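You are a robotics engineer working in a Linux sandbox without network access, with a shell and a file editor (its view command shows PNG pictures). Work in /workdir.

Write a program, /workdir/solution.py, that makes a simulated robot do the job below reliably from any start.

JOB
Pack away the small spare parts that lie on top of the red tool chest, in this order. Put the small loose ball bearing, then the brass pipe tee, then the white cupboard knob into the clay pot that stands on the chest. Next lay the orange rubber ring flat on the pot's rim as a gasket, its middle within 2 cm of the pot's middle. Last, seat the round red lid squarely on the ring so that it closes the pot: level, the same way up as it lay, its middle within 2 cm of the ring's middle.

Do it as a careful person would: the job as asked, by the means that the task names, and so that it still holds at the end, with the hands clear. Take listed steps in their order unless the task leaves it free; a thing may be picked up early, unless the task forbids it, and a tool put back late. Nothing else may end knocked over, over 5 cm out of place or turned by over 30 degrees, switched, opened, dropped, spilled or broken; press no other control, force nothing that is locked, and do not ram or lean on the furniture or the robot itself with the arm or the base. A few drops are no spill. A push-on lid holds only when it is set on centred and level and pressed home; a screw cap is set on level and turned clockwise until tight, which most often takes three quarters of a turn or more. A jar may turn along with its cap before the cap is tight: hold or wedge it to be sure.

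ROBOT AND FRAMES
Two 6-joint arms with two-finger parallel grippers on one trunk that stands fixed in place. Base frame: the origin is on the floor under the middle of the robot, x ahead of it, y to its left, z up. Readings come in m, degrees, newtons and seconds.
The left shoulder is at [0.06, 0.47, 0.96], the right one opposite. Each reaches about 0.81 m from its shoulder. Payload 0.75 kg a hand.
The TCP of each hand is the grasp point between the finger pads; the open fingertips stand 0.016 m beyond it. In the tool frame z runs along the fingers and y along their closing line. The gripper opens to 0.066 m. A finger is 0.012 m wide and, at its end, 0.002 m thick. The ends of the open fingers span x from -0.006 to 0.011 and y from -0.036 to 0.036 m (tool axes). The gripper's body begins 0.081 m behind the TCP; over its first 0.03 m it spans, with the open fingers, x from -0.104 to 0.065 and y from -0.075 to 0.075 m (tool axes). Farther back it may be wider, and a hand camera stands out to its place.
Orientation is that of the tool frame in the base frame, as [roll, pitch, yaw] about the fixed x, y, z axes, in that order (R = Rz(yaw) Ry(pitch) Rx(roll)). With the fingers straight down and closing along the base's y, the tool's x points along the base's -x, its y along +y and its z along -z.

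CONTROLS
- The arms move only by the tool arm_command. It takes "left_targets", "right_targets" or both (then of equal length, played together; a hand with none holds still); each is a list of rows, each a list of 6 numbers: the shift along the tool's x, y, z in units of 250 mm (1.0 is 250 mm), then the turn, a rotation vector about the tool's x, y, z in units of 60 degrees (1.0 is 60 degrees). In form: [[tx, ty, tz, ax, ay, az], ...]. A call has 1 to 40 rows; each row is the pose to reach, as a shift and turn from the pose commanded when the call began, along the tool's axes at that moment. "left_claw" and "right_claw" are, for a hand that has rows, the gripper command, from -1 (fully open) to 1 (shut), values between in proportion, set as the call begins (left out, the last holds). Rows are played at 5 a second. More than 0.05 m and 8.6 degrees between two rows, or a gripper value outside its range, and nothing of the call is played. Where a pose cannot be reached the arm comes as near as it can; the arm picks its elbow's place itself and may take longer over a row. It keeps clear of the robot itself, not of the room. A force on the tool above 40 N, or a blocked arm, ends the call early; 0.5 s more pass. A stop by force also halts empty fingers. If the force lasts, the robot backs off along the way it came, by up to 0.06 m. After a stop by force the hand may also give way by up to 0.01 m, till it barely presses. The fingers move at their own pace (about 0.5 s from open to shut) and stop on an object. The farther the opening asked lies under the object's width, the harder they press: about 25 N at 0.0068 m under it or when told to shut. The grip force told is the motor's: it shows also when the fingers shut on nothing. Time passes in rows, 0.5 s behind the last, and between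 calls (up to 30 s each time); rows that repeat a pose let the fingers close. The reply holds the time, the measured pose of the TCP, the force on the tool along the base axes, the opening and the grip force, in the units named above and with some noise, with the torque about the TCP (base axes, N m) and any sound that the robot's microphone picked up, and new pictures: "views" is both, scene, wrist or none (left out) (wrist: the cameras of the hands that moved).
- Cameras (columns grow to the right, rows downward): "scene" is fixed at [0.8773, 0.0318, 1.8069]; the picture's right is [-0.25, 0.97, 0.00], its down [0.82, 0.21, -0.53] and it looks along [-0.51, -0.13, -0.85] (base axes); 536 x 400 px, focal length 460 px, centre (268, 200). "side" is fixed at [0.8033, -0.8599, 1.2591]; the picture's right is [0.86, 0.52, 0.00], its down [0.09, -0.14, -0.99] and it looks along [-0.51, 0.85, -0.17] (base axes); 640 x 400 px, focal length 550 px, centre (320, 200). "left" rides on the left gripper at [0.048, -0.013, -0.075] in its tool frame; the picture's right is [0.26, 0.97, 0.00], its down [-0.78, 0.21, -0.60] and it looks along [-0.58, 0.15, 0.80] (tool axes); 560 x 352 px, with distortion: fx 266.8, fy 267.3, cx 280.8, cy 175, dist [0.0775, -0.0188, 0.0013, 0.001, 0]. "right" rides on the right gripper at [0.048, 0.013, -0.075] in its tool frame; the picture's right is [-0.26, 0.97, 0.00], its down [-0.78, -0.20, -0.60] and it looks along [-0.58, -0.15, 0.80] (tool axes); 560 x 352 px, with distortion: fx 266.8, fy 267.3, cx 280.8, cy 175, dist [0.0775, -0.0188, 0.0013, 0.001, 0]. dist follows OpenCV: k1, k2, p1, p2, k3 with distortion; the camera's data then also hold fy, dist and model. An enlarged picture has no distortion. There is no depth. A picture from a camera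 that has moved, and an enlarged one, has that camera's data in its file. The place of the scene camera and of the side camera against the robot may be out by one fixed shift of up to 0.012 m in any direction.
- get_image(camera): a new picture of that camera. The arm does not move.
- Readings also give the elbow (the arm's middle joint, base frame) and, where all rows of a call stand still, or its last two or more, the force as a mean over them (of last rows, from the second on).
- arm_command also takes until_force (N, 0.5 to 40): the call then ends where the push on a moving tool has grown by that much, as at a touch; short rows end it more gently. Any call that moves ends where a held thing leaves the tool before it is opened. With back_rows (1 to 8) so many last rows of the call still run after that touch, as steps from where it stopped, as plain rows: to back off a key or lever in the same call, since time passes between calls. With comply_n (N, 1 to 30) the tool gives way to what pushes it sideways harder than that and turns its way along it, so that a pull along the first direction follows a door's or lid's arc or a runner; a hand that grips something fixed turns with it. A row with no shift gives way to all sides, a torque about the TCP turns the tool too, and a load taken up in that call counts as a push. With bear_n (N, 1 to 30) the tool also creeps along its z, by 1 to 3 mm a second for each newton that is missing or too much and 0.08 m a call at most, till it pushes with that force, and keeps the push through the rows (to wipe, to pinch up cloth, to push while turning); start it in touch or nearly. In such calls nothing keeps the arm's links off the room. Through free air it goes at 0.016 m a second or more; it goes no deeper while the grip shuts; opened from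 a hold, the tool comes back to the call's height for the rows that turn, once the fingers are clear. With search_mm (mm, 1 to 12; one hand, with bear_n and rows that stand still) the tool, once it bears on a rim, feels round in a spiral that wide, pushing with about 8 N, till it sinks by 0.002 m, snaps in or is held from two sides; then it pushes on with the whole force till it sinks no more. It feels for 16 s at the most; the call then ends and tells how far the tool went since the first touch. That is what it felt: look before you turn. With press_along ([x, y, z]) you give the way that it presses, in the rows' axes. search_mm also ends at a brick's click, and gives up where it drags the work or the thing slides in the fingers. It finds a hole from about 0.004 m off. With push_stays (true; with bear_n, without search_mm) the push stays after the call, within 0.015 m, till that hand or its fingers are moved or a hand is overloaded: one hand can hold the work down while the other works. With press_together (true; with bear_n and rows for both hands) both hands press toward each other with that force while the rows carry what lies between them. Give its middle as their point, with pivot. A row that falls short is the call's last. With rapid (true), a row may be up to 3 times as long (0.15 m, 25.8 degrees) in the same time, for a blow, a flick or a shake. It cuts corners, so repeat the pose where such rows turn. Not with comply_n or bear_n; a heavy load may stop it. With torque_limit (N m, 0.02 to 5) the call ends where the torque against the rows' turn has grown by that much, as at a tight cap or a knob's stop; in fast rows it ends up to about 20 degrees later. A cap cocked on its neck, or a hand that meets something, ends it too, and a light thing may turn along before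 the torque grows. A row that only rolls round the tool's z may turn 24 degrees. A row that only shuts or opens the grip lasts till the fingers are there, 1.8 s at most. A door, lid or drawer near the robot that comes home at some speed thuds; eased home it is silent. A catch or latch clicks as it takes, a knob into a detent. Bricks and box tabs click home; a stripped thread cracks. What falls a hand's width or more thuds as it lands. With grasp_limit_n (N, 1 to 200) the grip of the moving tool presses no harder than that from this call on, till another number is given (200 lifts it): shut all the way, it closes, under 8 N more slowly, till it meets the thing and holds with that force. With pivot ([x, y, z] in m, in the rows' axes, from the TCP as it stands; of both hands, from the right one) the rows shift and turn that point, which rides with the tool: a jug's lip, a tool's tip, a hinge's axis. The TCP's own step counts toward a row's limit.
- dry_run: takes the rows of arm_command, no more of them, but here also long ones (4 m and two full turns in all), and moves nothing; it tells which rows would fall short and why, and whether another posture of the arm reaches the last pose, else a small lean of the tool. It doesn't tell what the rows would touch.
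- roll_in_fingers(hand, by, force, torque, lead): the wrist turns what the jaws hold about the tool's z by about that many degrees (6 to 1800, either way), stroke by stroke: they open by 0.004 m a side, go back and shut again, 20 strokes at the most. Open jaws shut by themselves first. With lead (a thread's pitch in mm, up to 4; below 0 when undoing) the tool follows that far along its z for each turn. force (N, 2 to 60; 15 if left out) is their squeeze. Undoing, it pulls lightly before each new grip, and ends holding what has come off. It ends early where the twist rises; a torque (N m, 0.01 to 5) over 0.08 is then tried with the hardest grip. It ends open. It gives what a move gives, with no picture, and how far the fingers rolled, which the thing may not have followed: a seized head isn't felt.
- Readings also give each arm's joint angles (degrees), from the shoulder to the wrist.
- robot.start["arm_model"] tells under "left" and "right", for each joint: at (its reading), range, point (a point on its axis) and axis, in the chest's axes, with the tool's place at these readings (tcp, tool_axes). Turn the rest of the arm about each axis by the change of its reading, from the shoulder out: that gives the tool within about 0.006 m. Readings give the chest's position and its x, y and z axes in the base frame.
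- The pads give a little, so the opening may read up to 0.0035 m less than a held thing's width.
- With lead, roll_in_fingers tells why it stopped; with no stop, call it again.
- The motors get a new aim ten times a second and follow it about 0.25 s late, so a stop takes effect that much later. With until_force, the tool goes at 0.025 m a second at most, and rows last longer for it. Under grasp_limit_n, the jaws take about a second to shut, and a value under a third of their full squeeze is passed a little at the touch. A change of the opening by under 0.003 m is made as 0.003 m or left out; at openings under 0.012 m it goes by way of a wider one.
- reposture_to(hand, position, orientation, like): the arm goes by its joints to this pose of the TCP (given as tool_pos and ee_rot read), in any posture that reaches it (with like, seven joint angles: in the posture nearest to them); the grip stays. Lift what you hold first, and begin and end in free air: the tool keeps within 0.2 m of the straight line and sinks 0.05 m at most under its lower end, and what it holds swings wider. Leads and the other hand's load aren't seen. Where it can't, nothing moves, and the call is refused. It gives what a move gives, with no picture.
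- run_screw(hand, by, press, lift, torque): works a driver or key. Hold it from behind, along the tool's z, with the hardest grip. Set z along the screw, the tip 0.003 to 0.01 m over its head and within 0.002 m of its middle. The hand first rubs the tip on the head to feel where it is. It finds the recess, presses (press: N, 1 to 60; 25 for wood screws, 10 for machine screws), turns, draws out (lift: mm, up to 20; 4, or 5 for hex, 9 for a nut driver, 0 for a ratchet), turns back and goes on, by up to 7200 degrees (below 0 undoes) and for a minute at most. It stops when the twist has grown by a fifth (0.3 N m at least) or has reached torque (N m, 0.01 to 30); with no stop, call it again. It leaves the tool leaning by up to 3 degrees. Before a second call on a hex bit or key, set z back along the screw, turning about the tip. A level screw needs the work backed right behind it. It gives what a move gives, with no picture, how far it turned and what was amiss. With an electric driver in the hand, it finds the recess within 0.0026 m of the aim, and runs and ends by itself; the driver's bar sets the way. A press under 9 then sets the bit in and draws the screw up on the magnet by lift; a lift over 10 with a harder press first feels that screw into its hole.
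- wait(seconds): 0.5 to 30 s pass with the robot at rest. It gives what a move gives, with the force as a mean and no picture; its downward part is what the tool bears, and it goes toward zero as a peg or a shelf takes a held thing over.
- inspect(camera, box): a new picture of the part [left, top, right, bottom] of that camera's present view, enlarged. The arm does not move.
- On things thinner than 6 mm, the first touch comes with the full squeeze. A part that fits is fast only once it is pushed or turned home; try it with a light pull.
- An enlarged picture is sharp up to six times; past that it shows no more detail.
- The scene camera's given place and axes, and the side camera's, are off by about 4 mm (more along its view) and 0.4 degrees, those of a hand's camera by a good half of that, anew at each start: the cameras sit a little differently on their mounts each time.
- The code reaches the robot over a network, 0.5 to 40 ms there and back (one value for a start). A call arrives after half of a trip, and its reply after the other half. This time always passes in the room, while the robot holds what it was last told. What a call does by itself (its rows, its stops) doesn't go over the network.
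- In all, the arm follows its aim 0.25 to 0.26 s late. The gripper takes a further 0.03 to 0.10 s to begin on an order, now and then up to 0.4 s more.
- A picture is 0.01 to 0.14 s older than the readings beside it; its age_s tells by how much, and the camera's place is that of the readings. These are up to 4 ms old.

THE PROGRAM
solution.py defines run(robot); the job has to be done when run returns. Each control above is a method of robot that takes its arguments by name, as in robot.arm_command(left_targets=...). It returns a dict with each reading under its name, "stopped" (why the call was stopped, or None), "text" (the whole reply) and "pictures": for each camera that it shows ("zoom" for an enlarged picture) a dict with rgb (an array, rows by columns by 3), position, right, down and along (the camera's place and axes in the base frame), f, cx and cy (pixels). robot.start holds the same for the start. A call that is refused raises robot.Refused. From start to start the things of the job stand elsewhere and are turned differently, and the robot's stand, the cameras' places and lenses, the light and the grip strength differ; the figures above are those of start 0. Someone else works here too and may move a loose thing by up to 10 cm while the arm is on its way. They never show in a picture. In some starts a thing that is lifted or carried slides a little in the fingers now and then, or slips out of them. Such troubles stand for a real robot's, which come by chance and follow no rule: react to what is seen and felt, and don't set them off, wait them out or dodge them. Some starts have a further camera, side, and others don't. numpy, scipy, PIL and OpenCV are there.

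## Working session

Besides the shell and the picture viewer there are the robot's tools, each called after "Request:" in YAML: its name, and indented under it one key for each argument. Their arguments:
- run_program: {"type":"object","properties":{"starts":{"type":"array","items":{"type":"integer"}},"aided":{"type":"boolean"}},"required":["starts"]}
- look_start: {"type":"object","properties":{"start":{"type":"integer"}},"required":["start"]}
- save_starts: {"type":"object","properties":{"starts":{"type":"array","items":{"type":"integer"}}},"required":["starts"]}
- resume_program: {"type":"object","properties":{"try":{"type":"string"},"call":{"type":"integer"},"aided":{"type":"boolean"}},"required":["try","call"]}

Start 0 reads:
time_s: 0.0
left_tool_pos: [0.2568, 0.1349, 1.1569]
left_ee_rot: [179.5, -0.2, 179.9]
left_wrist_force: [0.4, 1.1, -0.2]
left_moment: [0.02, -0.02, 0.0]
left_finger_gap: 0.0661
left_gripper_force: 0.0
left_joint angles: [59.6, 10.3, 0.0, 57.8, 0.0, 112.5, 59.4]
left_elbow: [0.1169, 0.3731, 1.2451]
right_tool_pos: [0.3006, -0.4702, 1.1581]
right_ee_rot: [-180.0, -0.3, 179.8]
right_wrist_force: [-0.2, -0.3, 0.4]
right_moment: [-0.03, 0.01, 0.03]
right_finger_gap: 0.0661
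right_gripper_force: 0.1
right_joint angles: [0.0, -19.2, 0.0, 90.7, 0.0, 108.9, 0.1]
right_elbow: [0.018, -0.4699, 1.263]
chest position: [-0.0001, 0.0001, 0.9598]
chest axes: [[1.0, 0.0, 0.0], [0.0, 1.0, 0.0], [0.0, 0.0, 1.0]]
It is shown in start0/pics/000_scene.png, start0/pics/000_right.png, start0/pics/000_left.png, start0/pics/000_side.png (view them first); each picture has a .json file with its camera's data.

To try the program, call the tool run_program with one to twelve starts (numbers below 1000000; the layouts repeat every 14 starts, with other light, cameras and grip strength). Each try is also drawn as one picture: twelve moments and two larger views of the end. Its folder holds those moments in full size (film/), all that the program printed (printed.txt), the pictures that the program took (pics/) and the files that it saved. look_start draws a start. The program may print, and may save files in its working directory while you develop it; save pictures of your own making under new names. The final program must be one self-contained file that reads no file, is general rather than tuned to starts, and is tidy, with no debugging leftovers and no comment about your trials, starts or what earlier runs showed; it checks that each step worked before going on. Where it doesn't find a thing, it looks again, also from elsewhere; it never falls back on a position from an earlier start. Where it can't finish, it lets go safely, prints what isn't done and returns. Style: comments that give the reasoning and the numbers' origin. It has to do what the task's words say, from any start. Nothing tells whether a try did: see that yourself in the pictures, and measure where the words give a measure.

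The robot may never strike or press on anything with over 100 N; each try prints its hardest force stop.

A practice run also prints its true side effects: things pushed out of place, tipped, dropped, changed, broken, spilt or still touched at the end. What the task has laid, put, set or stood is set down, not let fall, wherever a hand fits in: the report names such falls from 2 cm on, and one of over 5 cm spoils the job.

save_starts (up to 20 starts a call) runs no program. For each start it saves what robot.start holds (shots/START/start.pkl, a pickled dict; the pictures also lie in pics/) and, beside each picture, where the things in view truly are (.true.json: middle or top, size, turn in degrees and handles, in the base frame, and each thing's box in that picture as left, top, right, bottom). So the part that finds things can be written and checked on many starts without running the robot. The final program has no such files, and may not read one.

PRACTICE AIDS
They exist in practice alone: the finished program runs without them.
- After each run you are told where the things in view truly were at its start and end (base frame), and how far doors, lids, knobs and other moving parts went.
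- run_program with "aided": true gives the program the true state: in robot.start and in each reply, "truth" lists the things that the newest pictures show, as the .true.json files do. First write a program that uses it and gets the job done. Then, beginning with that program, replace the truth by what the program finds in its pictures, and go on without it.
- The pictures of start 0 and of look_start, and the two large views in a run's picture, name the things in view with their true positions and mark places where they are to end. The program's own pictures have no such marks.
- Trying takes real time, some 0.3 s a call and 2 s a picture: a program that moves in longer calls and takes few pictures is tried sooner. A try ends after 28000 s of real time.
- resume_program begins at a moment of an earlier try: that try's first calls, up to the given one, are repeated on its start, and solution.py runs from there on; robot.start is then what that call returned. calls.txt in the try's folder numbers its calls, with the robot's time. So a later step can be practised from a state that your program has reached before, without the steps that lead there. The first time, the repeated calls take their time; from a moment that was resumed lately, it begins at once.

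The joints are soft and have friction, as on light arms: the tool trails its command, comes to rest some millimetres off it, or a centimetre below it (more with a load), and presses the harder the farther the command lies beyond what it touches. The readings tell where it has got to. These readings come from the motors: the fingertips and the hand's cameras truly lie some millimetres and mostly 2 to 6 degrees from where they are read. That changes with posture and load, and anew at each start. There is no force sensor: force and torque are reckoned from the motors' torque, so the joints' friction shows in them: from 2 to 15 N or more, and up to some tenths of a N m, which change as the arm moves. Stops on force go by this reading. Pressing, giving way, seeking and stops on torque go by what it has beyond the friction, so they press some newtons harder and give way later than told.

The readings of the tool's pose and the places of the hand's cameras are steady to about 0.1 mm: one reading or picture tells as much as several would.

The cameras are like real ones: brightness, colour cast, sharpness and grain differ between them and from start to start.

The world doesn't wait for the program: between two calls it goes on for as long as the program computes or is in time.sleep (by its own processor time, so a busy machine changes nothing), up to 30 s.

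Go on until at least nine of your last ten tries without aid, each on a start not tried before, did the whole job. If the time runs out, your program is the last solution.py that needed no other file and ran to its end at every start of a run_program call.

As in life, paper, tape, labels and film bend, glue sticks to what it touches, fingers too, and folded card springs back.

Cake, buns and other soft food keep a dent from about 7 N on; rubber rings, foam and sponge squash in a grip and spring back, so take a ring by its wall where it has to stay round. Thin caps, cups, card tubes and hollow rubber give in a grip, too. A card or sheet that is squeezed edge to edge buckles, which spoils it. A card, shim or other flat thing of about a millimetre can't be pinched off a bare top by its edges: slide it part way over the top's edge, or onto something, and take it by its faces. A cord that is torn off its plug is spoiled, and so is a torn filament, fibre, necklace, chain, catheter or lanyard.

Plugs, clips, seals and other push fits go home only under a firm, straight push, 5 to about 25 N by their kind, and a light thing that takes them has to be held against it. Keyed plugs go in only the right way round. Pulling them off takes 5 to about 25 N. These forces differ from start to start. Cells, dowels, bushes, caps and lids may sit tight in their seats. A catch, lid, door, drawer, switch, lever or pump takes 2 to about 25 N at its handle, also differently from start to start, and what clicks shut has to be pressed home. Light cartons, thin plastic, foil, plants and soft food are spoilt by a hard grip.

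```bash
cd /workdir; ls -laR . | head -50; cat start0/pics/*.json; nproc; free -g; python3 -c "import cv2, numpy, scipy; print(cv2.__version__, numpy.__version__, scipy.__version__)"; pip list 2>/dev/null
```

```text
.:
total 16
drwxr-xr-x  4 agent agent 4096 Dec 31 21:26 .
drwxr-xr-x 22 root  root  4096 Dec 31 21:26 ..
drwxr-xr-x  2 agent agent 4096 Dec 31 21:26 pics
drwxr-xr-x  3 agent agent 4096 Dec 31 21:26 start0

./pics:
total 8
drwxr-xr-x 2 agent agent 4096 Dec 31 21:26 .
drwxr-xr-x 4 agent agent 4096 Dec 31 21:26 ..

./start0:
total 12
drwxr-xr-x 3 agent agent 4096 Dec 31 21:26 .
drwxr-xr-x 4 agent agent 4096 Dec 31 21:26 ..
drwxr-xr-x 2 agent agent 4096 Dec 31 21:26 pics

./start0/pics:
total 1284
drwxr-xr-x 2 agent agent   4096 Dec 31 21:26 .
drwxr-xr-x 3 agent agent   4096 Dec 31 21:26 ..
-rw-r--r-- 1 agent agent    275 Jan  1  1970 000_left.json
-rw-r--r-- 1 agent agent 297844 Jan  1  1970 000_left.png
-rw-r--r-- 1 agent agent    276 Jan  1  1970 000_right.json
-rw-r--r-- 1 agent agent 264479 Jan  1  1970 000_right.png
-rw-r--r-- 1 agent agent    196 Jan  1  1970 000_scene.json
-rw-r--r-- 1 agent agent 328840 Jan  1  1970 000_scene.png
-rw-r--r-- 1 agent agent    198 Jan  1  1970 000_side.json
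-rw-r--r-- 1 agent agent 392220 Jan  1  1970 000_side.png
{"position": [0.2098, 0.1216, 1.2324], "right": [-0.2541, 0.9671, 0.0095], "down": [0.7789, 0.1988, 0.5949], "along": [0.5734, 0.1585, -0.8038], "f": 266.8, "cx": 280.8, "cy": 175.0, "fy": 267.3, "dist": [0.0775, -0.0188, 0.0013, 0.001, 0], "model": "radial", "age_s": 0.033}{"position": [0.2535, -0.4564, 1.2332], "right": [0.2589, 0.9659, -0.0014], "down": [0.7787, -0.2079, 0.592], "along": [0.5715, -0.1544, -0.806], "f": 266.8, "cx": 280.8, "cy": 175.0, "fy": 267.3, "dist": [0.0775, -0.0188, 0.0013, 0.001, 0], "model": "radial", "age_s": 0.047}{"position": [0.8773, 0.0318, 1.8069], "right": [-0.2473, 0.9689, 0.0], "down": [0.8226, 0.21, -0.5285], "along": [-0.5121, -0.1307, -0.8489], "f": 459.7, "cx": 268.0, "cy": 200.0, "age_s": 0.096}{"position": [0.8033, -0.8599, 1.2591], "right": [0.8572, 0.5151, 0.0], "down": [0.0856, -0.1424, -0.9861], "along": [-0.5079, 0.8452, -0.1661], "f": 549.5, "cx": 320.0, "cy": 200.0, "age_s": 0.084}2
               total        used        free      shared  buff/cache   available
Mem:               3           0           3           0           0           3
Swap:              0           0           0
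4.12.0 2.3.5 1.16.1
```

View /workdir/start0/pics/000_scene.png

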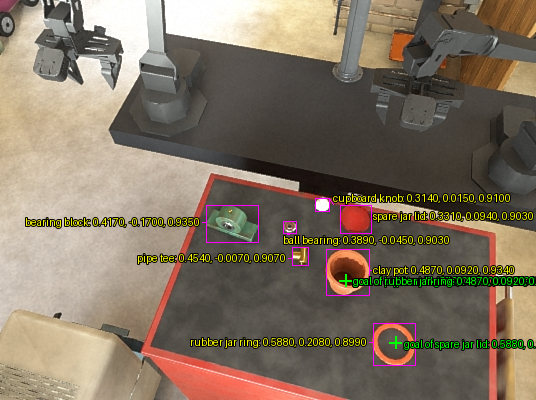

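View /workdir/start0/pics/000_right.png

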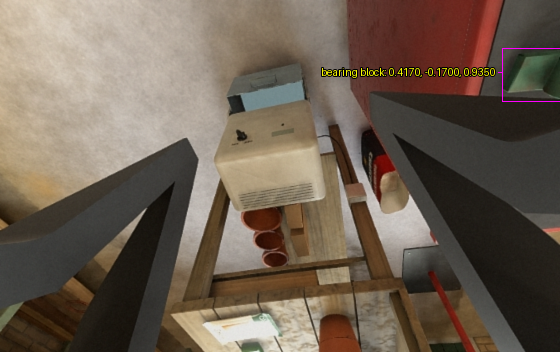

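View /workdir/start0/pics/000_left.png

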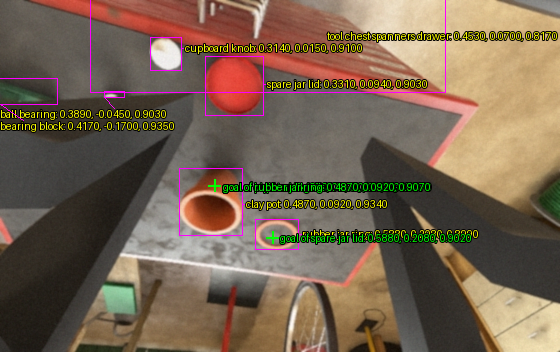

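View /workdir/start0/pics/000_side.png

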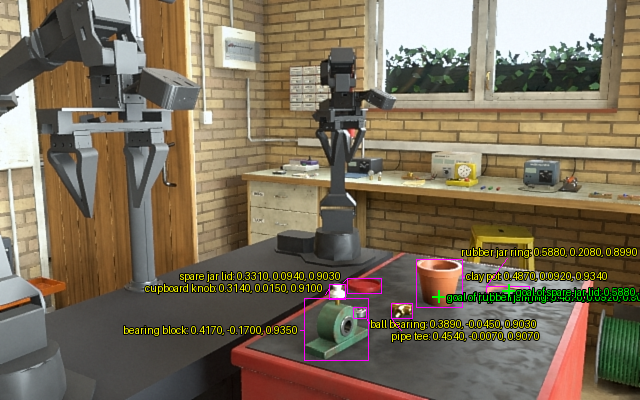

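Request:
save_starts:
  starts: [0,1,2,3,4,5,6,7,8,9,10,11,12,13,14,15,16,17,18,19]

```text
shots/0: start.pkl, pics/000_scene.true.json, pics/000_right.true.json, pics/000_left.true.json, pics/000_side.true.json
shots/1: start.pkl, pics/000_scene.true.json, pics/000_right.true.json, pics/000_left.true.json, pics/000_side.true.json
shots/2: start.pkl, pics/000_scene.true.json, pics/000_right.true.json, pics/000_left.true.json, pics/000_side.true.json
shots/3: start.pkl, pics/000_scene.true.json, pics/000_right.true.json, pics/000_left.true.json, pics/000_side.true.json
shots/4: start.pkl, pics/000_scene.true.json, pics/000_right.true.json, pics/000_left.true.json, pics/000_side.true.json
shots/5: start.pkl, pics/000_scene.true.json, pics/000_right.true.json, pics/000_left.true.json, pics/000_side.true.json
shots/6: start.pkl, pics/000_scene.true.json, pics/000_right.true.json, pics/000_left.true.json, pics/000_side.true.json
shots/7: start.pkl, pics/000_scene.true.json, pics/000_right.true.json, pics/000_left.true.json, pics/000_side.true.json
shots/8: start.pkl, pics/000_scene.true.json, pics/000_right.true.json, pics/000_left.true.json, pics/000_side.true.json
shots/9: start.pkl, pics/000_scene.true.json, pics/000_right.true.json, pics/000_left.true.json, pics/000_side.true.json
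shots/10: start.pkl, pics/000_scene.true.json, pics/000_right.true.json, pics/000_left.true.json, pics/000_side.true.json
shots/11: start.pkl, pics/000_scene.true.json, pics/000_right.true.json, pics/000_left.true.json, pics/000_side.true.json
shots/12: start.pkl, pics/000_scene.true.json, pics/000_right.true.json, pics/000_left.true.json, pics/000_side.true.json
shots/13: start.pkl, pics/000_scene.true.json, pics/000_right.true.json, pics/000_left.true.json, pics/000_side.true.json
shots/14: start.pkl, pics/000_scene.true.json, pics/000_right.true.json, pics/000_left.true.json, pics/000_side.true.json
shots/15: start.pkl, pics/000_scene.true.json, pics/000_right.true.json, pics/000_left.true.json, pics/000_side.true.json
shots/16: start.pkl, pics/000_scene.true.json, pics/000_right.true.json, pics/000_left.true.json, pics/000_side.true.json
shots/17: start.pkl, pics/000_scene.true.json, pics/000_right.true.json, pics/000_left.true.json, pics/000_side.true.json
shots/18: start.pkl, pics/000_scene.true.json, pics/000_right.true.json, pics/000_left.true.json, pics/000_side.true.json
shots/19: start.pkl, pics/000_scene.true.json, pics/000_right.true.json, pics/000_left.true.json, pics/000_side.true.json
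```

```bash
cd /workdir; ls -R shots/0; cat shots/0/pics/000_scene.true.json; echo; python3 -c "
import pickle
s=pickle.load(open('shots/0/start.pkl','rb'))
for k,v in s.items():
    if k=='pictures':
        for c,p in v.items(): print(c,{a:(b if a!='rgb' else b.shape) for a,b in p.items()})
    else: print(k,repr(v))
"; python3 --version; which gcc g++; python3 -c "import matplotlib" ; python3 -c "import mujoco"; python3 -c "import sklearn"; python3 -c "import torch"
```

```text
shots/0:
pics
start.pkl

shots/0/pics:
000_left.json
000_left.png
000_left.true.json
000_right.json
000_right.png
000_right.true.json
000_scene.json
000_scene.png
000_scene.true.json
000_side.json
000_side.png
000_side.true.json
{"time_s": 0.0, "things": [{"name": "ball bearing", "centre": [0.389, -0.045, 0.903], "size": [0.026, 0.026, 0.01], "yaw": 64.0, "tilt": 0, "foot_top_z": [0.898, 0.908], "box": [283, 221, 296, 233]}, {"name": "clay pot", "centre": [0.487, 0.092, 0.934], "size": [0.077, 0.077, 0.072], "yaw": -60.0, "tilt": 0, "foot_top_z": [0.898, 0.97], "box": [326, 249, 369, 295]}, {"name": "pipe tee", "centre": [0.454, -0.007, 0.907], "size": [0.034, 0.031, 0.018], "yaw": -172.0, "tilt": 0, "foot_top_z": [0.898, 0.916], "box": [292, 247, 308, 265]}, {"name": "cupboard knob", "centre": [0.314, 0.015, 0.91], "size": [0.032, 0.032, 0.024], "yaw": 145.0, "tilt": 0, "foot_top_z": [0.898, 0.922], "box": [315, 198, 329, 211]}, {"name": "rubber jar ring", "centre": [0.588, 0.208, 0.899], "size": [0.08, 0.08, 0.003], "yaw": 11.0, "tilt": 0, "foot_top_z": [0.898, 0.901], "box": [373, 323, 415, 365]}, {"name": "spare jar lid", "centre": [0.331, 0.094, 0.903], "size": [0.066, 0.066, 0.01], "yaw": 25.0, "tilt": 0, "foot_top_z": [0.898, 0.908], "box": [340, 205, 371, 233]}, {"name": "tool chest spanners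 drawer", "centre": [0.453, 0.07, 0.817], "handles": [[0.258, 0.07, 0.832]], "moves": "slides", "axis": [-1.0, 0.0, 0.0], "now": 0.0, "shut_open": [0.0, 0.304]}, {"name": "bearing block", "centre": [0.417, -0.17, 0.935], "size": [0.11, 0.04, 0.074], "yaw": -98.0, "tilt": 0, "foot_top_z": [0.898, 0.972], "box": [206, 205, 258, 242]}]}
stopped None
text 'time_s: 0.0\nleft_tool_pos: [0.2568, 0.1349, 1.1569]\nleft_ee_rot: [179.5, -0.2, 179.9]\nleft_wrist_force: [0.4, 1.1, -0.2]\nleft_moment: [0.02, -0.02, 0.0]\nleft_finger_gap: 0.0661\nleft_gripper_force: 0.0\nleft_joint angles: [59.6, 10.3, 0.0, 57.8, 0.0, 112.5, 59.4]\nleft_elbow: [0.1169, 0.3731, 1.2451]\nright_tool_pos: [0.3006, -0.4702, 1.1581]\nright_ee_rot: [-180.0, -0.3, 179.8]\nright_wrist_force: [-0.2, -0.3, 0.4]\nright_moment: [-0.03, 0.01, 0.03]\nright_finger_gap: 0.0661\nright_gripper_force: 0.1\nright_joint angles: [0.0, -19.2, 0.0, 90.7, 0.0, 108.9, 0.1]\nright_elbow: [0.018, -0.4699, 1.263]\nchest position: [-0.0001, 0.0001, 0.9598]\nchest axes: [[1.0, 0.0, 0.0], [0.0, 1.0, 0.0], [0.0, 0.0, 1.0]]'
time_s 0.0
left_tool_pos [0.2568, 0.1349, 1.1569]
left_ee_rot [179.5, -0.2, 179.9]
left_wrist_force [0.4, 1.1, -0.2]
left_moment [0.02, -0.02, 0.0]
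left_finger_gap 0.0661
left_gripper_force 0.0
left_joint angles [59.6, 10.3, 0.0, 57.8, 0.0, 112.5, 59.4]
left_elbow [0.1169, 0.3731, 1.2451]
right_tool_pos [0.3006, -0.4702, 1.1581]
right_ee_rot [-180.0, -0.3, 179.8]
right_wrist_force [-0.2, -0.3, 0.4]
right_moment [-0.03, 0.01, 0.03]
right_finger_gap 0.0661
right_gripper_force 0.1
right_joint angles [0.0, -19.2, 0.0, 90.7, 0.0, 108.9, 0.1]
right_elbow [0.018, -0.4699, 1.263]
chest position [-0.0001, 0.0001, 0.9598]
chest axes [[1.0, 0.0, 0.0], [0.0, 1.0, 0.0], [0.0, 0.0, 1.0]]
scene {'position': array([0.8773, 0.0318, 1.8069]), 'right': array([-0.2473,  0.9689,  0.    ]), 'down': array([ 0.8226,  0.21  , -0.5285]), 'along': array([-0.5121, -0.1307, -0.8489]), 'f': 459.7, 'cx': 268.0, 'cy': 200.0, 'age_s': 0.096, 'rgb': (400, 536, 3)}
right {'position': array([ 0.2535, -0.4564,  1.2332]), 'right': array([ 0.2589,  0.9659, -0.0014]), 'down': array([ 0.7787, -0.2079,  0.592 ]), 'along': array([ 0.5715, -0.1544, -0.806 ]), 'f': 266.8, 'cx': 280.8, 'cy': 175.0, 'fy': 267.3, 'dist': array([ 0.0775, -0.0188,  0.0013,  0.001 ,  0.    ]), 'model': 'radial', 'age_s': 0.047, 'rgb': (352, 560, 3)}
left {'position': array([0.2098, 0.1216, 1.2324]), 'right': array([-0.2541,  0.9671,  0.0095]), 'down': array([0.7789, 0.1988, 0.5949]), 'along': array([ 0.5734,  0.1585, -0.8038]), 'f': 266.8, 'cx': 280.8, 'cy': 175.0, 'fy': 267.3, 'dist': array([ 0.0775, -0.0188,  0.0013,  0.001 ,  0.    ]), 'model': 'radial', 'age_s': 0.033, 'rgb': (352, 560, 3)}
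side {'position': array([ 0.8033, -0.8599,  1.2591]), 'right': array([0.8572, 0.5151, 0.    ]), 'down': array([ 0.0856, -0.1424, -0.9861]), 'along': array([-0.5079,  0.8452, -0.1661]), 'f': 549.5, 'cx': 320.0, 'cy': 200.0, 'age_s': 0.084, 'rgb': (400, 640, 3)}
arm_model {'left': {'at': [59.56, 10.29, 0.0, 57.76, 0.01, 112.52, 59.43], 'range': [[-175.0, 175.0], [-104.0, 70.0], [0.0, 0.0], [2.0, 178.0], [-175.0, 175.0], [-105.0, 126.0], [-175.0, 175.0]], 'point': [[0.06, 0.47, -0.048], [0.06, 0.47, 0.0], [0.06, 0.47, 0.0], [0.1168, 0.3733, 0.2845], [0.2108, 0.2133, 0.3593], [0.2578, 0.1334, 0.3967], [0.2573, 0.1343, 0.292]], 'axis': [[0.0, 0.0, -1.0], [0.8622, 0.5066, 0.0], [0.0, 0.0, 0.0], [0.8622, 0.5066, 0.0], [-0.4699, 0.7997, -0.3739], [0.8622, 0.5066, -0.0001], [0.0051, -0.0084, 1.0]], 'slides': [False, False, False, False, False, False, False], 'tcp': [0.2568, 0.1351, 0.197], 'tool_axes': [[-1.0, 0.0016, 0.0043], [0.0016, 1.0, 0.0084], [-0.0043, 0.0084, -1.0]]}, 'right': {'at': [-0.01, -19.21, 0.0, 90.72, 0.0, 108.88, 0.11], 'range': [[-175.0, 175.0], [-104.0, 70.0], [0.0, 0.0], [2.0, 178.0], [-175.0, 175.0], [-105.0, 126.0], [-175.0, 175.0]], 'point': [[0.06, -0.47, -0.0481], [0.06, -0.47, 0.0], [0.06, -0.47, 0.0], [0.0175, -0.47, 0.3029], [0.2072, -0.47, 0.3663], [0.302, -0.47, 0.3981], [0.3013, -0.47, 0.2933]], 'axis': [[0.0, 0.0, 1.0], [0.0002, 1.0, 0.0], [0.0, 0.0, 0.0], [0.0002, 1.0, 0.0], [0.9483, -0.0002, 0.3172], [0.0002, 1.0, 0.0], [-0.0068, 0.0, -1.0]], 'slides': [False, False, False, False, False, False, False], 'tcp': [0.3007, -0.47, 0.1983], 'tool_axes': [[-1.0, 0.0029, 0.006], [0.0029, 1.0, 0.0], [-0.006, 0.0, -1.0]]}}
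Python 3.13.15which: no gcc in (/usr/local/sbin:/usr/local/bin:/usr/sbin:/usr/bin:/sbin:/bin)
which: no g++ in (/usr/local/sbin:/usr/local/bin:/usr/sbin:/usr/bin:/sbin:/bin)
Traceback (most recent call last):
  File "<string>", line 1, in <module>
    import matplotlib
ModuleNotFoundError: No module named 'matplotlib'
Traceback (most recent call last):
  File "<string>", line 1, in <module>
    import sklearn
ModuleNotFoundError: No module named 'sklearn'
Traceback (most recent call last):
  File "<string>", line 1, in <module>
    import torch
ModuleNotFoundError: No module named 'torch'
```

```bash
cd /workdir; cat > /tmp/summ.py <<'E'
import json,pickle,glob,cv2,numpy as np
ims=[]
for i in range(20):
    s=pickle.load(open(f'shots/{i}/start.pkl','rb'))
    th={}
    for f in glob.glob(f'shots/{i}/pics/*.true.json'):
        for t in json.load(open(f))['things']: th[t['name']]=t
    print(i,list(s['pictures']),s['left_tool_pos'],s['right_tool_pos'],s['pictures']['scene']['position'],s['pictures']['scene']['f'], s['chest position'])
    for n,t in sorted(th.items()):
        print('    ',n,t['centre'],t.get('size'),t.get('yaw'),t.get('tilt'),t.get('foot_top_z'))
    ims.append(s['pictures']['scene']['rgb'][...,::-1])
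for k in range(0,20,6):
    g=(ims[k:k+6]+[ims[0]*0]*6)[:6]
    cv2.imwrite(f'/tmp/sc{k}.png',np.vstack([np.hstack(g[:3]),np.hstack(g[3:])]))
E
python3 /tmp/summ.py
```

```text
0 ['scene', 'right', 'left', 'side'] [0.2568, 0.1349, 1.1569] [0.3006, -0.4702, 1.1581] [0.8773 0.0318 1.8069] 459.7 [-0.0001, 0.0001, 0.9598]
     ball bearing [0.389, -0.045, 0.903] [0.026, 0.026, 0.01] 64.0 0 [0.898, 0.908]
     bearing block [0.417, -0.17, 0.935] [0.11, 0.04, 0.074] -98.0 0 [0.898, 0.972]
     clay pot [0.487, 0.092, 0.934] [0.077, 0.077, 0.072] -60.0 0 [0.898, 0.97]
     cupboard knob [0.314, 0.015, 0.91] [0.032, 0.032, 0.024] 145.0 0 [0.898, 0.922]
     pipe tee [0.454, -0.007, 0.907] [0.034, 0.031, 0.018] -172.0 0 [0.898, 0.916]
     rubber jar ring [0.588, 0.208, 0.899] [0.08, 0.08, 0.003] 11.0 0 [0.898, 0.901]
     spare jar lid [0.331, 0.094, 0.903] [0.066, 0.066, 0.01] 25.0 0 [0.898, 0.908]
     tool chest spanners drawer [0.453, 0.07, 0.817] None None None None
1 ['scene', 'right', 'left', 'side'] [0.2997, 0.1889, 1.1577] [0.2741, -0.0955, 1.156] [0.6559 0.4718 1.7361] 486.7 [-0.0001, -0.0001, 0.9602]
     ball bearing [0.365, -0.046, 0.903] [0.026, 0.026, 0.01] 14.0 0 [0.898, 0.908]
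     bearing block [0.538, -0.22, 0.935] [0.11, 0.04, 0.074] -98.0 0 [0.898, 0.972]
     clay pot [0.535, 0.045, 0.934] [0.077, 0.077, 0.072] -26.0 0 [0.898, 0.97]
     cupboard knob [0.369, 0.006, 0.91] [0.032, 0.032, 0.024] -5.0 0 [0.898, 0.922]
     pipe tee [0.541, -0.047, 0.907] [0.034, 0.031, 0.018] -142.0 0 [0.898, 0.916]
     rubber jar ring [0.628, 0.202, 0.899] [0.08, 0.08, 0.003] -37.0 0 [0.898, 0.901]
     spare jar lid [0.383, 0.162, 0.903] [0.066, 0.066, 0.01] -146.0 0 [0.898, 0.908]
     tool chest spanners drawer [0.503, 0.02, 0.817] None None None None
2 ['scene', 'right', 'left', 'side'] [0.2592, 0.1308, 1.1568] [0.2701, -0.1056, 1.1564] [0.8761 0.256  1.6322] 530.7 [0.0, 0.0001, 0.9601]
     ball bearing [0.441, -0.097, 0.903] [0.026, 0.026, 0.01] -115.0 0 [0.898, 0.908]
     bearing block [0.45, -0.22, 0.935] [0.11, 0.04, 0.074] -98.0 0 [0.898, 0.972]
     clay pot [0.499, 0.043, 0.934] [0.077, 0.077, 0.072] -176.0 0 [0.898, 0.97]
     cupboard knob [0.459, -0.04, 0.91] [0.032, 0.032, 0.024] 139.0 0 [0.898, 0.922]
     pipe tee [0.491, -0.123, 0.907] [0.034, 0.031, 0.018] -86.0 0 [0.898, 0.916]
     rubber jar ring [0.414, 0.162, 0.899] [0.08, 0.08, 0.003] -1.0 0 [0.898, 0.901]
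     spare jar lid [0.468, 0.271, 0.903] [0.066, 0.066, 0.01] 7.0 0 [0.898, 0.908]
     tool chest spanners drawer [0.453, 0.02, 0.817] None None None None
3 ['scene', 'right', 'left', 'side'] [0.306, 0.1798, 1.1569] [0.2717, -0.1012, 1.1565] [0.7581 0.3035 1.7076] 470.8 [-0.0001, 0.0, 0.9599]
     ball bearing [0.358, -0.133, 0.903] [0.026, 0.026, 0.01] 122.0 0 [0.898, 0.908]
     bearing block [0.463, -0.22, 0.935] [0.11, 0.04, 0.074] -98.0 0 [0.898, 0.972]
     clay pot [0.495, 0.047, 0.934] [0.077, 0.077, 0.072] 49.0 0 [0.898, 0.97]
     cupboard knob [0.374, 0.018, 0.91] [0.032, 0.032, 0.024] -157.0 0 [0.898, 0.922]
     pipe tee [0.475, -0.044, 0.907] [0.034, 0.031, 0.018] 140.0 0 [0.898, 0.916]
     rubber jar ring [0.534, 0.238, 0.899] [0.08, 0.08, 0.003] 6.0 0 [0.898, 0.901]
     spare jar lid [0.328, 0.256, 0.903] [0.066, 0.066, 0.01] 172.0 0 [0.898, 0.908]
     tool chest spanners drawer [0.453, 0.02, 0.817] None None None None
4 ['scene', 'right', 'left', 'side'] [0.2981, 0.1915, 1.1571] [0.3003, -0.4702, 1.1582] [ 0.688  -0.6011  1.7517] 526.6 [-0.0001, -0.0, 0.96]
     ball bearing [0.319, -0.038, 0.903] [0.026, 0.026, 0.01] 69.0 0 [0.898, 0.908]
     bearing block [0.484, -0.12, 0.935] [0.11, 0.04, 0.074] -98.0 0 [0.898, 0.972]
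     clay pot [0.504, 0.082, 0.934] [0.077, 0.077, 0.072] 92.0 0 [0.898, 0.97]
     cupboard knob [0.383, -0.033, 0.91] [0.032, 0.032, 0.024] 54.0 0 [0.898, 0.922]
     pipe tee [0.472, -0.01, 0.907] [0.034, 0.031, 0.018] 96.0 0 [0.898, 0.916]
     rubber jar ring [0.639, 0.214, 0.899] [0.08, 0.08, 0.003] 55.0 0 [0.898, 0.901]
     spare jar lid [0.464, 0.366, 0.903] [0.066, 0.066, 0.01] 167.0 0 [0.898, 0.908]
     tool chest sockets drawer [0.45, 0.12, 0.747] None None None None
     tool chest spanners drawer [0.453, 0.12, 0.817] None None None None
5 ['scene', 'right', 'left', 'side'] [0.2912, 0.2019, 1.1569] [0.3004, -0.4699, 1.1578] [ 0.8147 -0.6967  1.5077] 549.5 [0.0, 0.0, 0.9601]
     ball bearing [0.334, -0.124, 0.903] [0.026, 0.026, 0.01] 2.0 0 [0.898, 0.908]
     bearing block [0.355, -0.22, 0.935] [0.11, 0.04, 0.074] -98.0 0 [0.898, 0.972]
     clay pot [0.483, 0.048, 0.934] [0.077, 0.077, 0.072] 61.0 0 [0.898, 0.97]
     cupboard knob [0.384, 0.046, 0.91] [0.032, 0.032, 0.024] -116.0 0 [0.898, 0.922]
     pipe tee [0.446, -0.069, 0.907] [0.034, 0.031, 0.018] -36.0 0 [0.898, 0.916]
     rubber jar ring [0.502, 0.192, 0.899] [0.08, 0.08, 0.003] -123.0 0 [0.898, 0.901]
     spare jar lid [0.383, 0.193, 0.903] [0.066, 0.066, 0.01] 50.0 0 [0.898, 0.908]
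     tool chest spanners drawer [0.453, 0.02, 0.817] None None None None
6 ['scene', 'right', 'left', 'side'] [0.2765, 0.0878, 1.1561] [0.2594, -0.1294, 1.1571] [0.9743 0.0339 1.5413] 484.6 [0.0001, -0.0001, 0.96]
     ball bearing [0.323, -0.148, 0.903] [0.026, 0.026, 0.01] 8.0 0 [0.898, 0.908]
     bearing block [0.466, -0.32, 0.935] [0.11, 0.04, 0.074] -98.0 0 [0.898, 0.972]
     clay pot [0.486, -0.06, 0.934] [0.077, 0.077, 0.072] 90.0 0 [0.898, 0.97]
     cupboard knob [0.416, -0.186, 0.91] [0.032, 0.032, 0.024] 115.0 0 [0.898, 0.922]
     pipe tee [0.477, -0.145, 0.907] [0.034, 0.031, 0.018] -46.0 0 [0.898, 0.916]
     rubber jar ring [0.529, 0.202, 0.899] [0.08, 0.08, 0.003] -110.0 0 [0.898, 0.901]
     spare jar lid [0.413, 0.164, 0.903] [0.066, 0.066, 0.01] 53.0 0 [0.898, 0.908]
     tool chest spanners drawer [0.453, -0.08, 0.817] None None None None
7 ['scene', 'right', 'left', 'side'] [0.2718, 0.1036, 1.1566] [0.3087, -0.174, 1.1572] [0.9667 0.3909 1.5875] 427.6 [0.0003, 0.0001, 0.9599]
     ball bearing [0.474, -0.167, 0.903] [0.026, 0.026, 0.01] -81.0 0 [0.898, 0.908]
     bearing block [0.54, -0.27, 0.935] [0.11, 0.04, 0.074] -98.0 0 [0.898, 0.972]
     clay pot [0.521, -0.052, 0.934] [0.077, 0.077, 0.072] -122.0 0 [0.898, 0.97]
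     cupboard knob [0.436, -0.07, 0.91] [0.032, 0.032, 0.024] -106.0 0 [0.898, 0.922]
     pipe tee [0.551, -0.169, 0.907] [0.034, 0.031, 0.018] 6.0 0 [0.898, 0.916]
     rubber jar ring [0.664, 0.21, 0.899] [0.08, 0.08, 0.003] -131.0 0 [0.898, 0.901]
     spare jar lid [0.415, 0.169, 0.903] [0.066, 0.066, 0.01] 97.0 0 [0.898, 0.908]
     tool chest spanners drawer [0.503, -0.03, 0.817] None None None None
8 ['scene', 'right', 'left', 'side'] [0.2566, 0.1353, 1.1562] [0.3004, -0.4702, 1.1578] [ 0.854  -0.1409  1.7584] 483.0 [-0.0001, 0.0, 0.96]
     ball bearing [0.313, -0.078, 0.903] [0.026, 0.026, 0.01] -159.0 0 [0.898, 0.908]
     bearing block [0.39, -0.212, 0.935] [0.11, 0.04, 0.074] -98.0 0 [0.898, 0.972]
     clay pot [0.494, -0.033, 0.934] [0.077, 0.077, 0.072] 2.0 0 [0.898, 0.97]
     cupboard knob [0.331, 0.074, 0.91] [0.032, 0.032, 0.024] -94.0 0 [0.898, 0.922]
     pipe tee [0.368, -0.026, 0.907] [0.034, 0.031, 0.018] -160.0 0 [0.898, 0.916]
     rubber jar ring [0.511, 0.176, 0.899] [0.08, 0.08, 0.003] 64.0 0 [0.898, 0.901]
     spare jar lid [0.393, 0.219, 0.903] [0.066, 0.066, 0.01] 140.0 0 [0.898, 0.908]
     tool chest spanners drawer [0.453, 0.07, 0.817] None None None None
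9 ['scene', 'right', 'left', 'side'] [0.2578, 0.1332, 1.1571] [0.2755, -0.0917, 1.1563] [0.8992 0.1212 1.6157] 508.6 [0.0001, -0.0, 0.96]
     ball bearing [0.332, -0.051, 0.903] [0.026, 0.026, 0.01] 111.0 0 [0.898, 0.908]
     bearing block [0.39, -0.166, 0.935] [0.11, 0.04, 0.074] -98.0 0 [0.898, 0.972]
     clay pot [0.462, 0.027, 0.934] [0.077, 0.077, 0.072] 163.0 0 [0.898, 0.97]
     cupboard knob [0.317, 0.012, 0.91] [0.032, 0.032, 0.024] 158.0 0 [0.898, 0.922]
     pipe tee [0.498, -0.098, 0.907] [0.034, 0.031, 0.018] 153.0 0 [0.898, 0.916]
     rubber jar ring [0.48, 0.244, 0.899] [0.08, 0.08, 0.003] 158.0 0 [0.898, 0.901]
     spare jar lid [0.316, 0.197, 0.903] [0.066, 0.066, 0.01] -83.0 0 [0.898, 0.908]
     tool chest spanners drawer [0.453, 0.02, 0.817] None None None None
10 ['scene', 'right', 'left', 'side'] [0.2699, 0.1071, 1.1562] [0.2784, -0.0821, 1.1561] [ 1.0208 -0.0738  1.6152] 483.9 [-0.0001, 0.0001, 0.9601]
     ball bearing [0.321, -0.086, 0.903] [0.026, 0.026, 0.01] 103.0 0 [0.898, 0.908]
     bearing block [0.472, -0.22, 0.935] [0.11, 0.04, 0.074] -98.0 0 [0.898, 0.972]
     clay pot [0.503, -0.008, 0.934] [0.077, 0.077, 0.072] 4.0 0 [0.898, 0.97]
     cupboard knob [0.372, -0.014, 0.91] [0.032, 0.032, 0.024] 31.0 0 [0.898, 0.922]
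     pipe tee [0.485, -0.115, 0.907] [0.034, 0.031, 0.018] 51.0 0 [0.898, 0.916]
     rubber jar ring [0.663, 0.222, 0.899] [0.08, 0.08, 0.003] -147.0 0 [0.898, 0.901]
     spare jar lid [0.519, 0.258, 0.903] [0.066, 0.066, 0.01] 44.0 0 [0.898, 0.908]
     tool chest spanners drawer [0.453, 0.02, 0.817] None None None None
11 ['scene', 'right', 'left', 'side'] [0.2925, 0.2006, 1.1565] [0.2753, -0.0921, 1.1563] [0.8071 0.6078 1.5133] 549.5 [0.0001, -0.0, 0.96]
     ball bearing [0.334, 0.008, 0.903] [0.026, 0.026, 0.01] -5.0 0 [0.898, 0.908]
     bearing block [0.448, -0.22, 0.935] [0.11, 0.04, 0.074] -98.0 0 [0.898, 0.972]
     clay pot [0.433, 0.047, 0.934] [0.077, 0.077, 0.072] -92.0 0 [0.898, 0.97]
     cupboard knob [0.37, -0.059, 0.91] [0.032, 0.032, 0.024] 93.0 0 [0.898, 0.922]
     pipe tee [0.464, -0.069, 0.907] [0.034, 0.031, 0.018] 37.0 0 [0.898, 0.916]
     rubber jar ring [0.601, 0.089, 0.899] [0.08, 0.08, 0.003] 76.0 0 [0.898, 0.901]
     spare jar lid [0.387, 0.255, 0.903] [0.066, 0.066, 0.01] 14.0 0 [0.898, 0.908]
     tool chest spanners drawer [0.453, 0.02, 0.817] None None None None
12 ['scene', 'right', 'left', 'side'] [0.2845, 0.2124, 1.1571] [0.3008, -0.4698, 1.1583] [ 1.0693 -0.4114  1.5937] 447.7 [-0.0, 0.0, 0.9599]
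     ball bearing [0.311, 0.011, 0.903] [0.026, 0.026, 0.01] -130.0 0 [0.898, 0.908]
     clay pot [0.394, 0.135, 0.934] [0.077, 0.077, 0.072] 98.0 0 [0.898, 0.97]
     cupboard knob [0.381, 0.025, 0.91] [0.032, 0.032, 0.024] -160.0 0 [0.898, 0.922]
     pipe tee [0.488, 0.027, 0.907] [0.034, 0.031, 0.018] -124.0 0 [0.898, 0.916]
     rubber jar ring [0.636, 0.211, 0.899] [0.08, 0.08, 0.003] -73.0 0 [0.898, 0.901]
     spare jar lid [0.5, 0.191, 0.903] [0.066, 0.066, 0.01] 10.0 0 [0.898, 0.908]
     tool chest spanners drawer [0.453, 0.12, 0.817] None None None None
13 ['scene', 'right', 'left', 'side'] [0.3077, 0.2835, 1.1572] [0.3002, -0.4701, 1.1584] [ 0.9016 -0.5672  1.5802] 480.8 [-0.0001, 0.0, 0.9601]
     ball bearing [0.458, -0.024, 0.903] [0.026, 0.026, 0.01] 13.0 0 [0.898, 0.908]
     bearing block [0.39, -0.139, 0.935] [0.11, 0.04, 0.074] -98.0 0 [0.898, 0.972]
     clay pot [0.427, 0.072, 0.934] [0.077, 0.077, 0.072] 9.0 0 [0.898, 0.97]
     cupboard knob [0.344, 0.098, 0.91] [0.032, 0.032, 0.024] -123.0 0 [0.898, 0.922]
     pipe tee [0.452, -0.082, 0.907] [0.034, 0.031, 0.018] 169.0 0 [0.898, 0.916]
     rubber jar ring [0.484, 0.331, 0.899] [0.08, 0.08, 0.003] 34.0 0 [0.898, 0.901]
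     spare jar lid [0.332, 0.274, 0.903] [0.066, 0.066, 0.01] -15.0 0 [0.898, 0.908]
     tool chest spanners drawer [0.453, 0.07, 0.817] None None None None
14 ['scene', 'right', 'left', 'side'] [0.2582, 0.1325, 1.1565] [0.3007, -0.47, 1.1583] [ 1.129  -0.0045  1.5243] 508.8 [0.0001, 0.0002, 0.96]
     ball bearing [0.389, -0.045, 0.903] [0.026, 0.026, 0.01] 64.0 0 [0.898, 0.908]
     bearing block [0.417, -0.17, 0.935] [0.11, 0.04, 0.074] -98.0 0 [0.898, 0.972]
     clay pot [0.487, 0.092, 0.934] [0.077, 0.077, 0.072] -60.0 0 [0.898, 0.97]
     cupboard knob [0.314, 0.015, 0.91] [0.032, 0.032, 0.024] 145.0 0 [0.898, 0.922]
     pipe tee [0.454, -0.007, 0.907] [0.034, 0.031, 0.018] -172.0 0 [0.898, 0.916]
     rubber jar ring [0.588, 0.208, 0.899] [0.08, 0.08, 0.003] 11.0 0 [0.898, 0.901]
     spare jar lid [0.331, 0.094, 0.903] [0.066, 0.066, 0.01] 25.0 0 [0.898, 0.908]
     tool chest spanners drawer [0.453, 0.07, 0.817] None None None None
15 ['scene', 'right', 'left', 'side'] [0.3067, 0.1776, 1.1575] [0.3005, -0.4701, 1.1581] [0.8075 0.3944 1.7067] 410.5 [-0.0, 0.0001, 0.96]
     ball bearing [0.365, -0.046, 0.903] [0.026, 0.026, 0.01] 14.0 0 [0.898, 0.908]
     bearing block [0.538, -0.22, 0.935] [0.11, 0.04, 0.074] -98.0 0 [0.898, 0.972]
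     clay pot [0.535, 0.045, 0.934] [0.077, 0.077, 0.072] -26.0 0 [0.898, 0.97]
     cupboard knob [0.369, 0.006, 0.91] [0.032, 0.032, 0.024] -5.0 0 [0.898, 0.922]
     pipe tee [0.541, -0.047, 0.907] [0.034, 0.031, 0.018] -142.0 0 [0.898, 0.916]
     rubber jar ring [0.628, 0.202, 0.899] [0.08, 0.08, 0.003] -37.0 0 [0.898, 0.901]
     spare jar lid [0.383, 0.162, 0.903] [0.066, 0.066, 0.01] -146.0 0 [0.898, 0.908]
     tool chest spanners drawer [0.503, 0.02, 0.817] None None None None
16 ['scene', 'right', 'left', 'side'] [0.2545, 0.1396, 1.1788] [0.3006, -0.4702, 1.1583] [0.4419 0.4456 1.7966] 376.7 [-0.0, 0.0, 0.96]
     ball bearing [0.441, -0.097, 0.903] [0.026, 0.026, 0.01] -115.0 0 [0.898, 0.908]
     bearing block [0.45, -0.22, 0.935] [0.11, 0.04, 0.074] -98.0 0 [0.898, 0.972]
     clay pot [0.499, 0.043, 0.934] [0.077, 0.077, 0.072] -176.0 0 [0.898, 0.97]
     cupboard knob [0.459, -0.04, 0.91] [0.032, 0.032, 0.024] 139.0 0 [0.898, 0.922]
     pipe tee [0.491, -0.124, 0.907] [0.034, 0.031, 0.018] -87.0 0 [0.898, 0.916]
     rubber jar ring [0.414, 0.162, 0.899] [0.08, 0.08, 0.003] -1.0 0 [0.898, 0.901]
     spare jar lid [0.468, 0.271, 0.903] [0.066, 0.066, 0.01] 7.0 0 [0.898, 0.908]
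     tool chest spanners drawer [0.453, 0.02, 0.817] None None None None
17 ['scene', 'right', 'left', 'side'] [0.2622, 0.1252, 1.1566] [0.3005, -0.4703, 1.1585] [0.8733 0.267  1.7034] 472.2 [0.0, -0.0, 0.9598]
     ball bearing [0.358, -0.133, 0.903] [0.026, 0.026, 0.01] 122.0 0 [0.898, 0.908]
     bearing block [0.463, -0.22, 0.935] [0.11, 0.04, 0.074] -98.0 0 [0.898, 0.972]
     clay pot [0.495, 0.047, 0.934] [0.077, 0.077, 0.072] 49.0 0 [0.898, 0.97]
     cupboard knob [0.374, 0.018, 0.91] [0.032, 0.032, 0.024] -157.0 0 [0.898, 0.922]
     pipe tee [0.475, -0.044, 0.907] [0.034, 0.031, 0.018] 140.0 0 [0.898, 0.916]
     rubber jar ring [0.534, 0.238, 0.899] [0.08, 0.08, 0.003] 6.0 0 [0.898, 0.901]
     spare jar lid [0.328, 0.256, 0.903] [0.066, 0.066, 0.01] 172.0 0 [0.898, 0.908]
     tool chest spanners drawer [0.453, 0.02, 0.817] None None None None
18 ['scene', 'right', 'left', 'side'] [0.286, 0.2092, 1.1808] [0.3002, -0.4699, 1.1582] [ 0.1383 -0.6949  1.684 ] 441.1 [-0.0001, -0.0, 0.9601]
     ball bearing [0.319, -0.038, 0.903] [0.026, 0.026, 0.01] 69.0 0 [0.898, 0.908]
     clay pot [0.504, 0.082, 0.934] [0.077, 0.077, 0.072] 92.0 0 [0.898, 0.97]
     cupboard knob [0.383, -0.033, 0.91] [0.032, 0.032, 0.024] 54.0 0 [0.898, 0.922]
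     pipe tee [0.472, -0.01, 0.907] [0.034, 0.031, 0.018] 96.0 0 [0.898, 0.916]
     rubber jar ring [0.639, 0.214, 0.899] [0.08, 0.08, 0.003] 55.0 0 [0.898, 0.901]
     spare jar lid [0.464, 0.366, 0.903] [0.066, 0.066, 0.01] 167.0 0 [0.898, 0.908]
     tool chest spanners drawer [0.453, 0.12, 0.817] None None None None
19 ['scene', 'right', 'left', 'side'] [0.3088, 0.175, 1.1567] [0.3005, -0.4701, 1.1578] [ 0.627  -0.5517  1.7818] 549.5 [-0.0001, -0.0001, 0.9601]
     ball bearing [0.334, -0.124, 0.903] [0.026, 0.026, 0.01] 2.0 0 [0.898, 0.908]
     bearing block [0.355, -0.22, 0.935] [0.11, 0.04, 0.074] -98.0 0 [0.898, 0.972]
     clay pot [0.483, 0.048, 0.934] [0.077, 0.077, 0.072] 61.0 0 [0.898, 0.97]
     cupboard knob [0.384, 0.046, 0.91] [0.032, 0.032, 0.024] -116.0 0 [0.898, 0.922]
     pipe tee [0.446, -0.069, 0.907] [0.034, 0.031, 0.018] -36.0 0 [0.898, 0.916]
     rubber jar ring [0.502, 0.192, 0.899] [0.08, 0.08, 0.003] -123.0 0 [0.898, 0.901]
     spare jar lid [0.383, 0.193, 0.903] [0.066, 0.066, 0.01] 50.0 0 [0.898, 0.908]
     tool chest spanners drawer [0.453, 0.02, 0.817] None None None None
```

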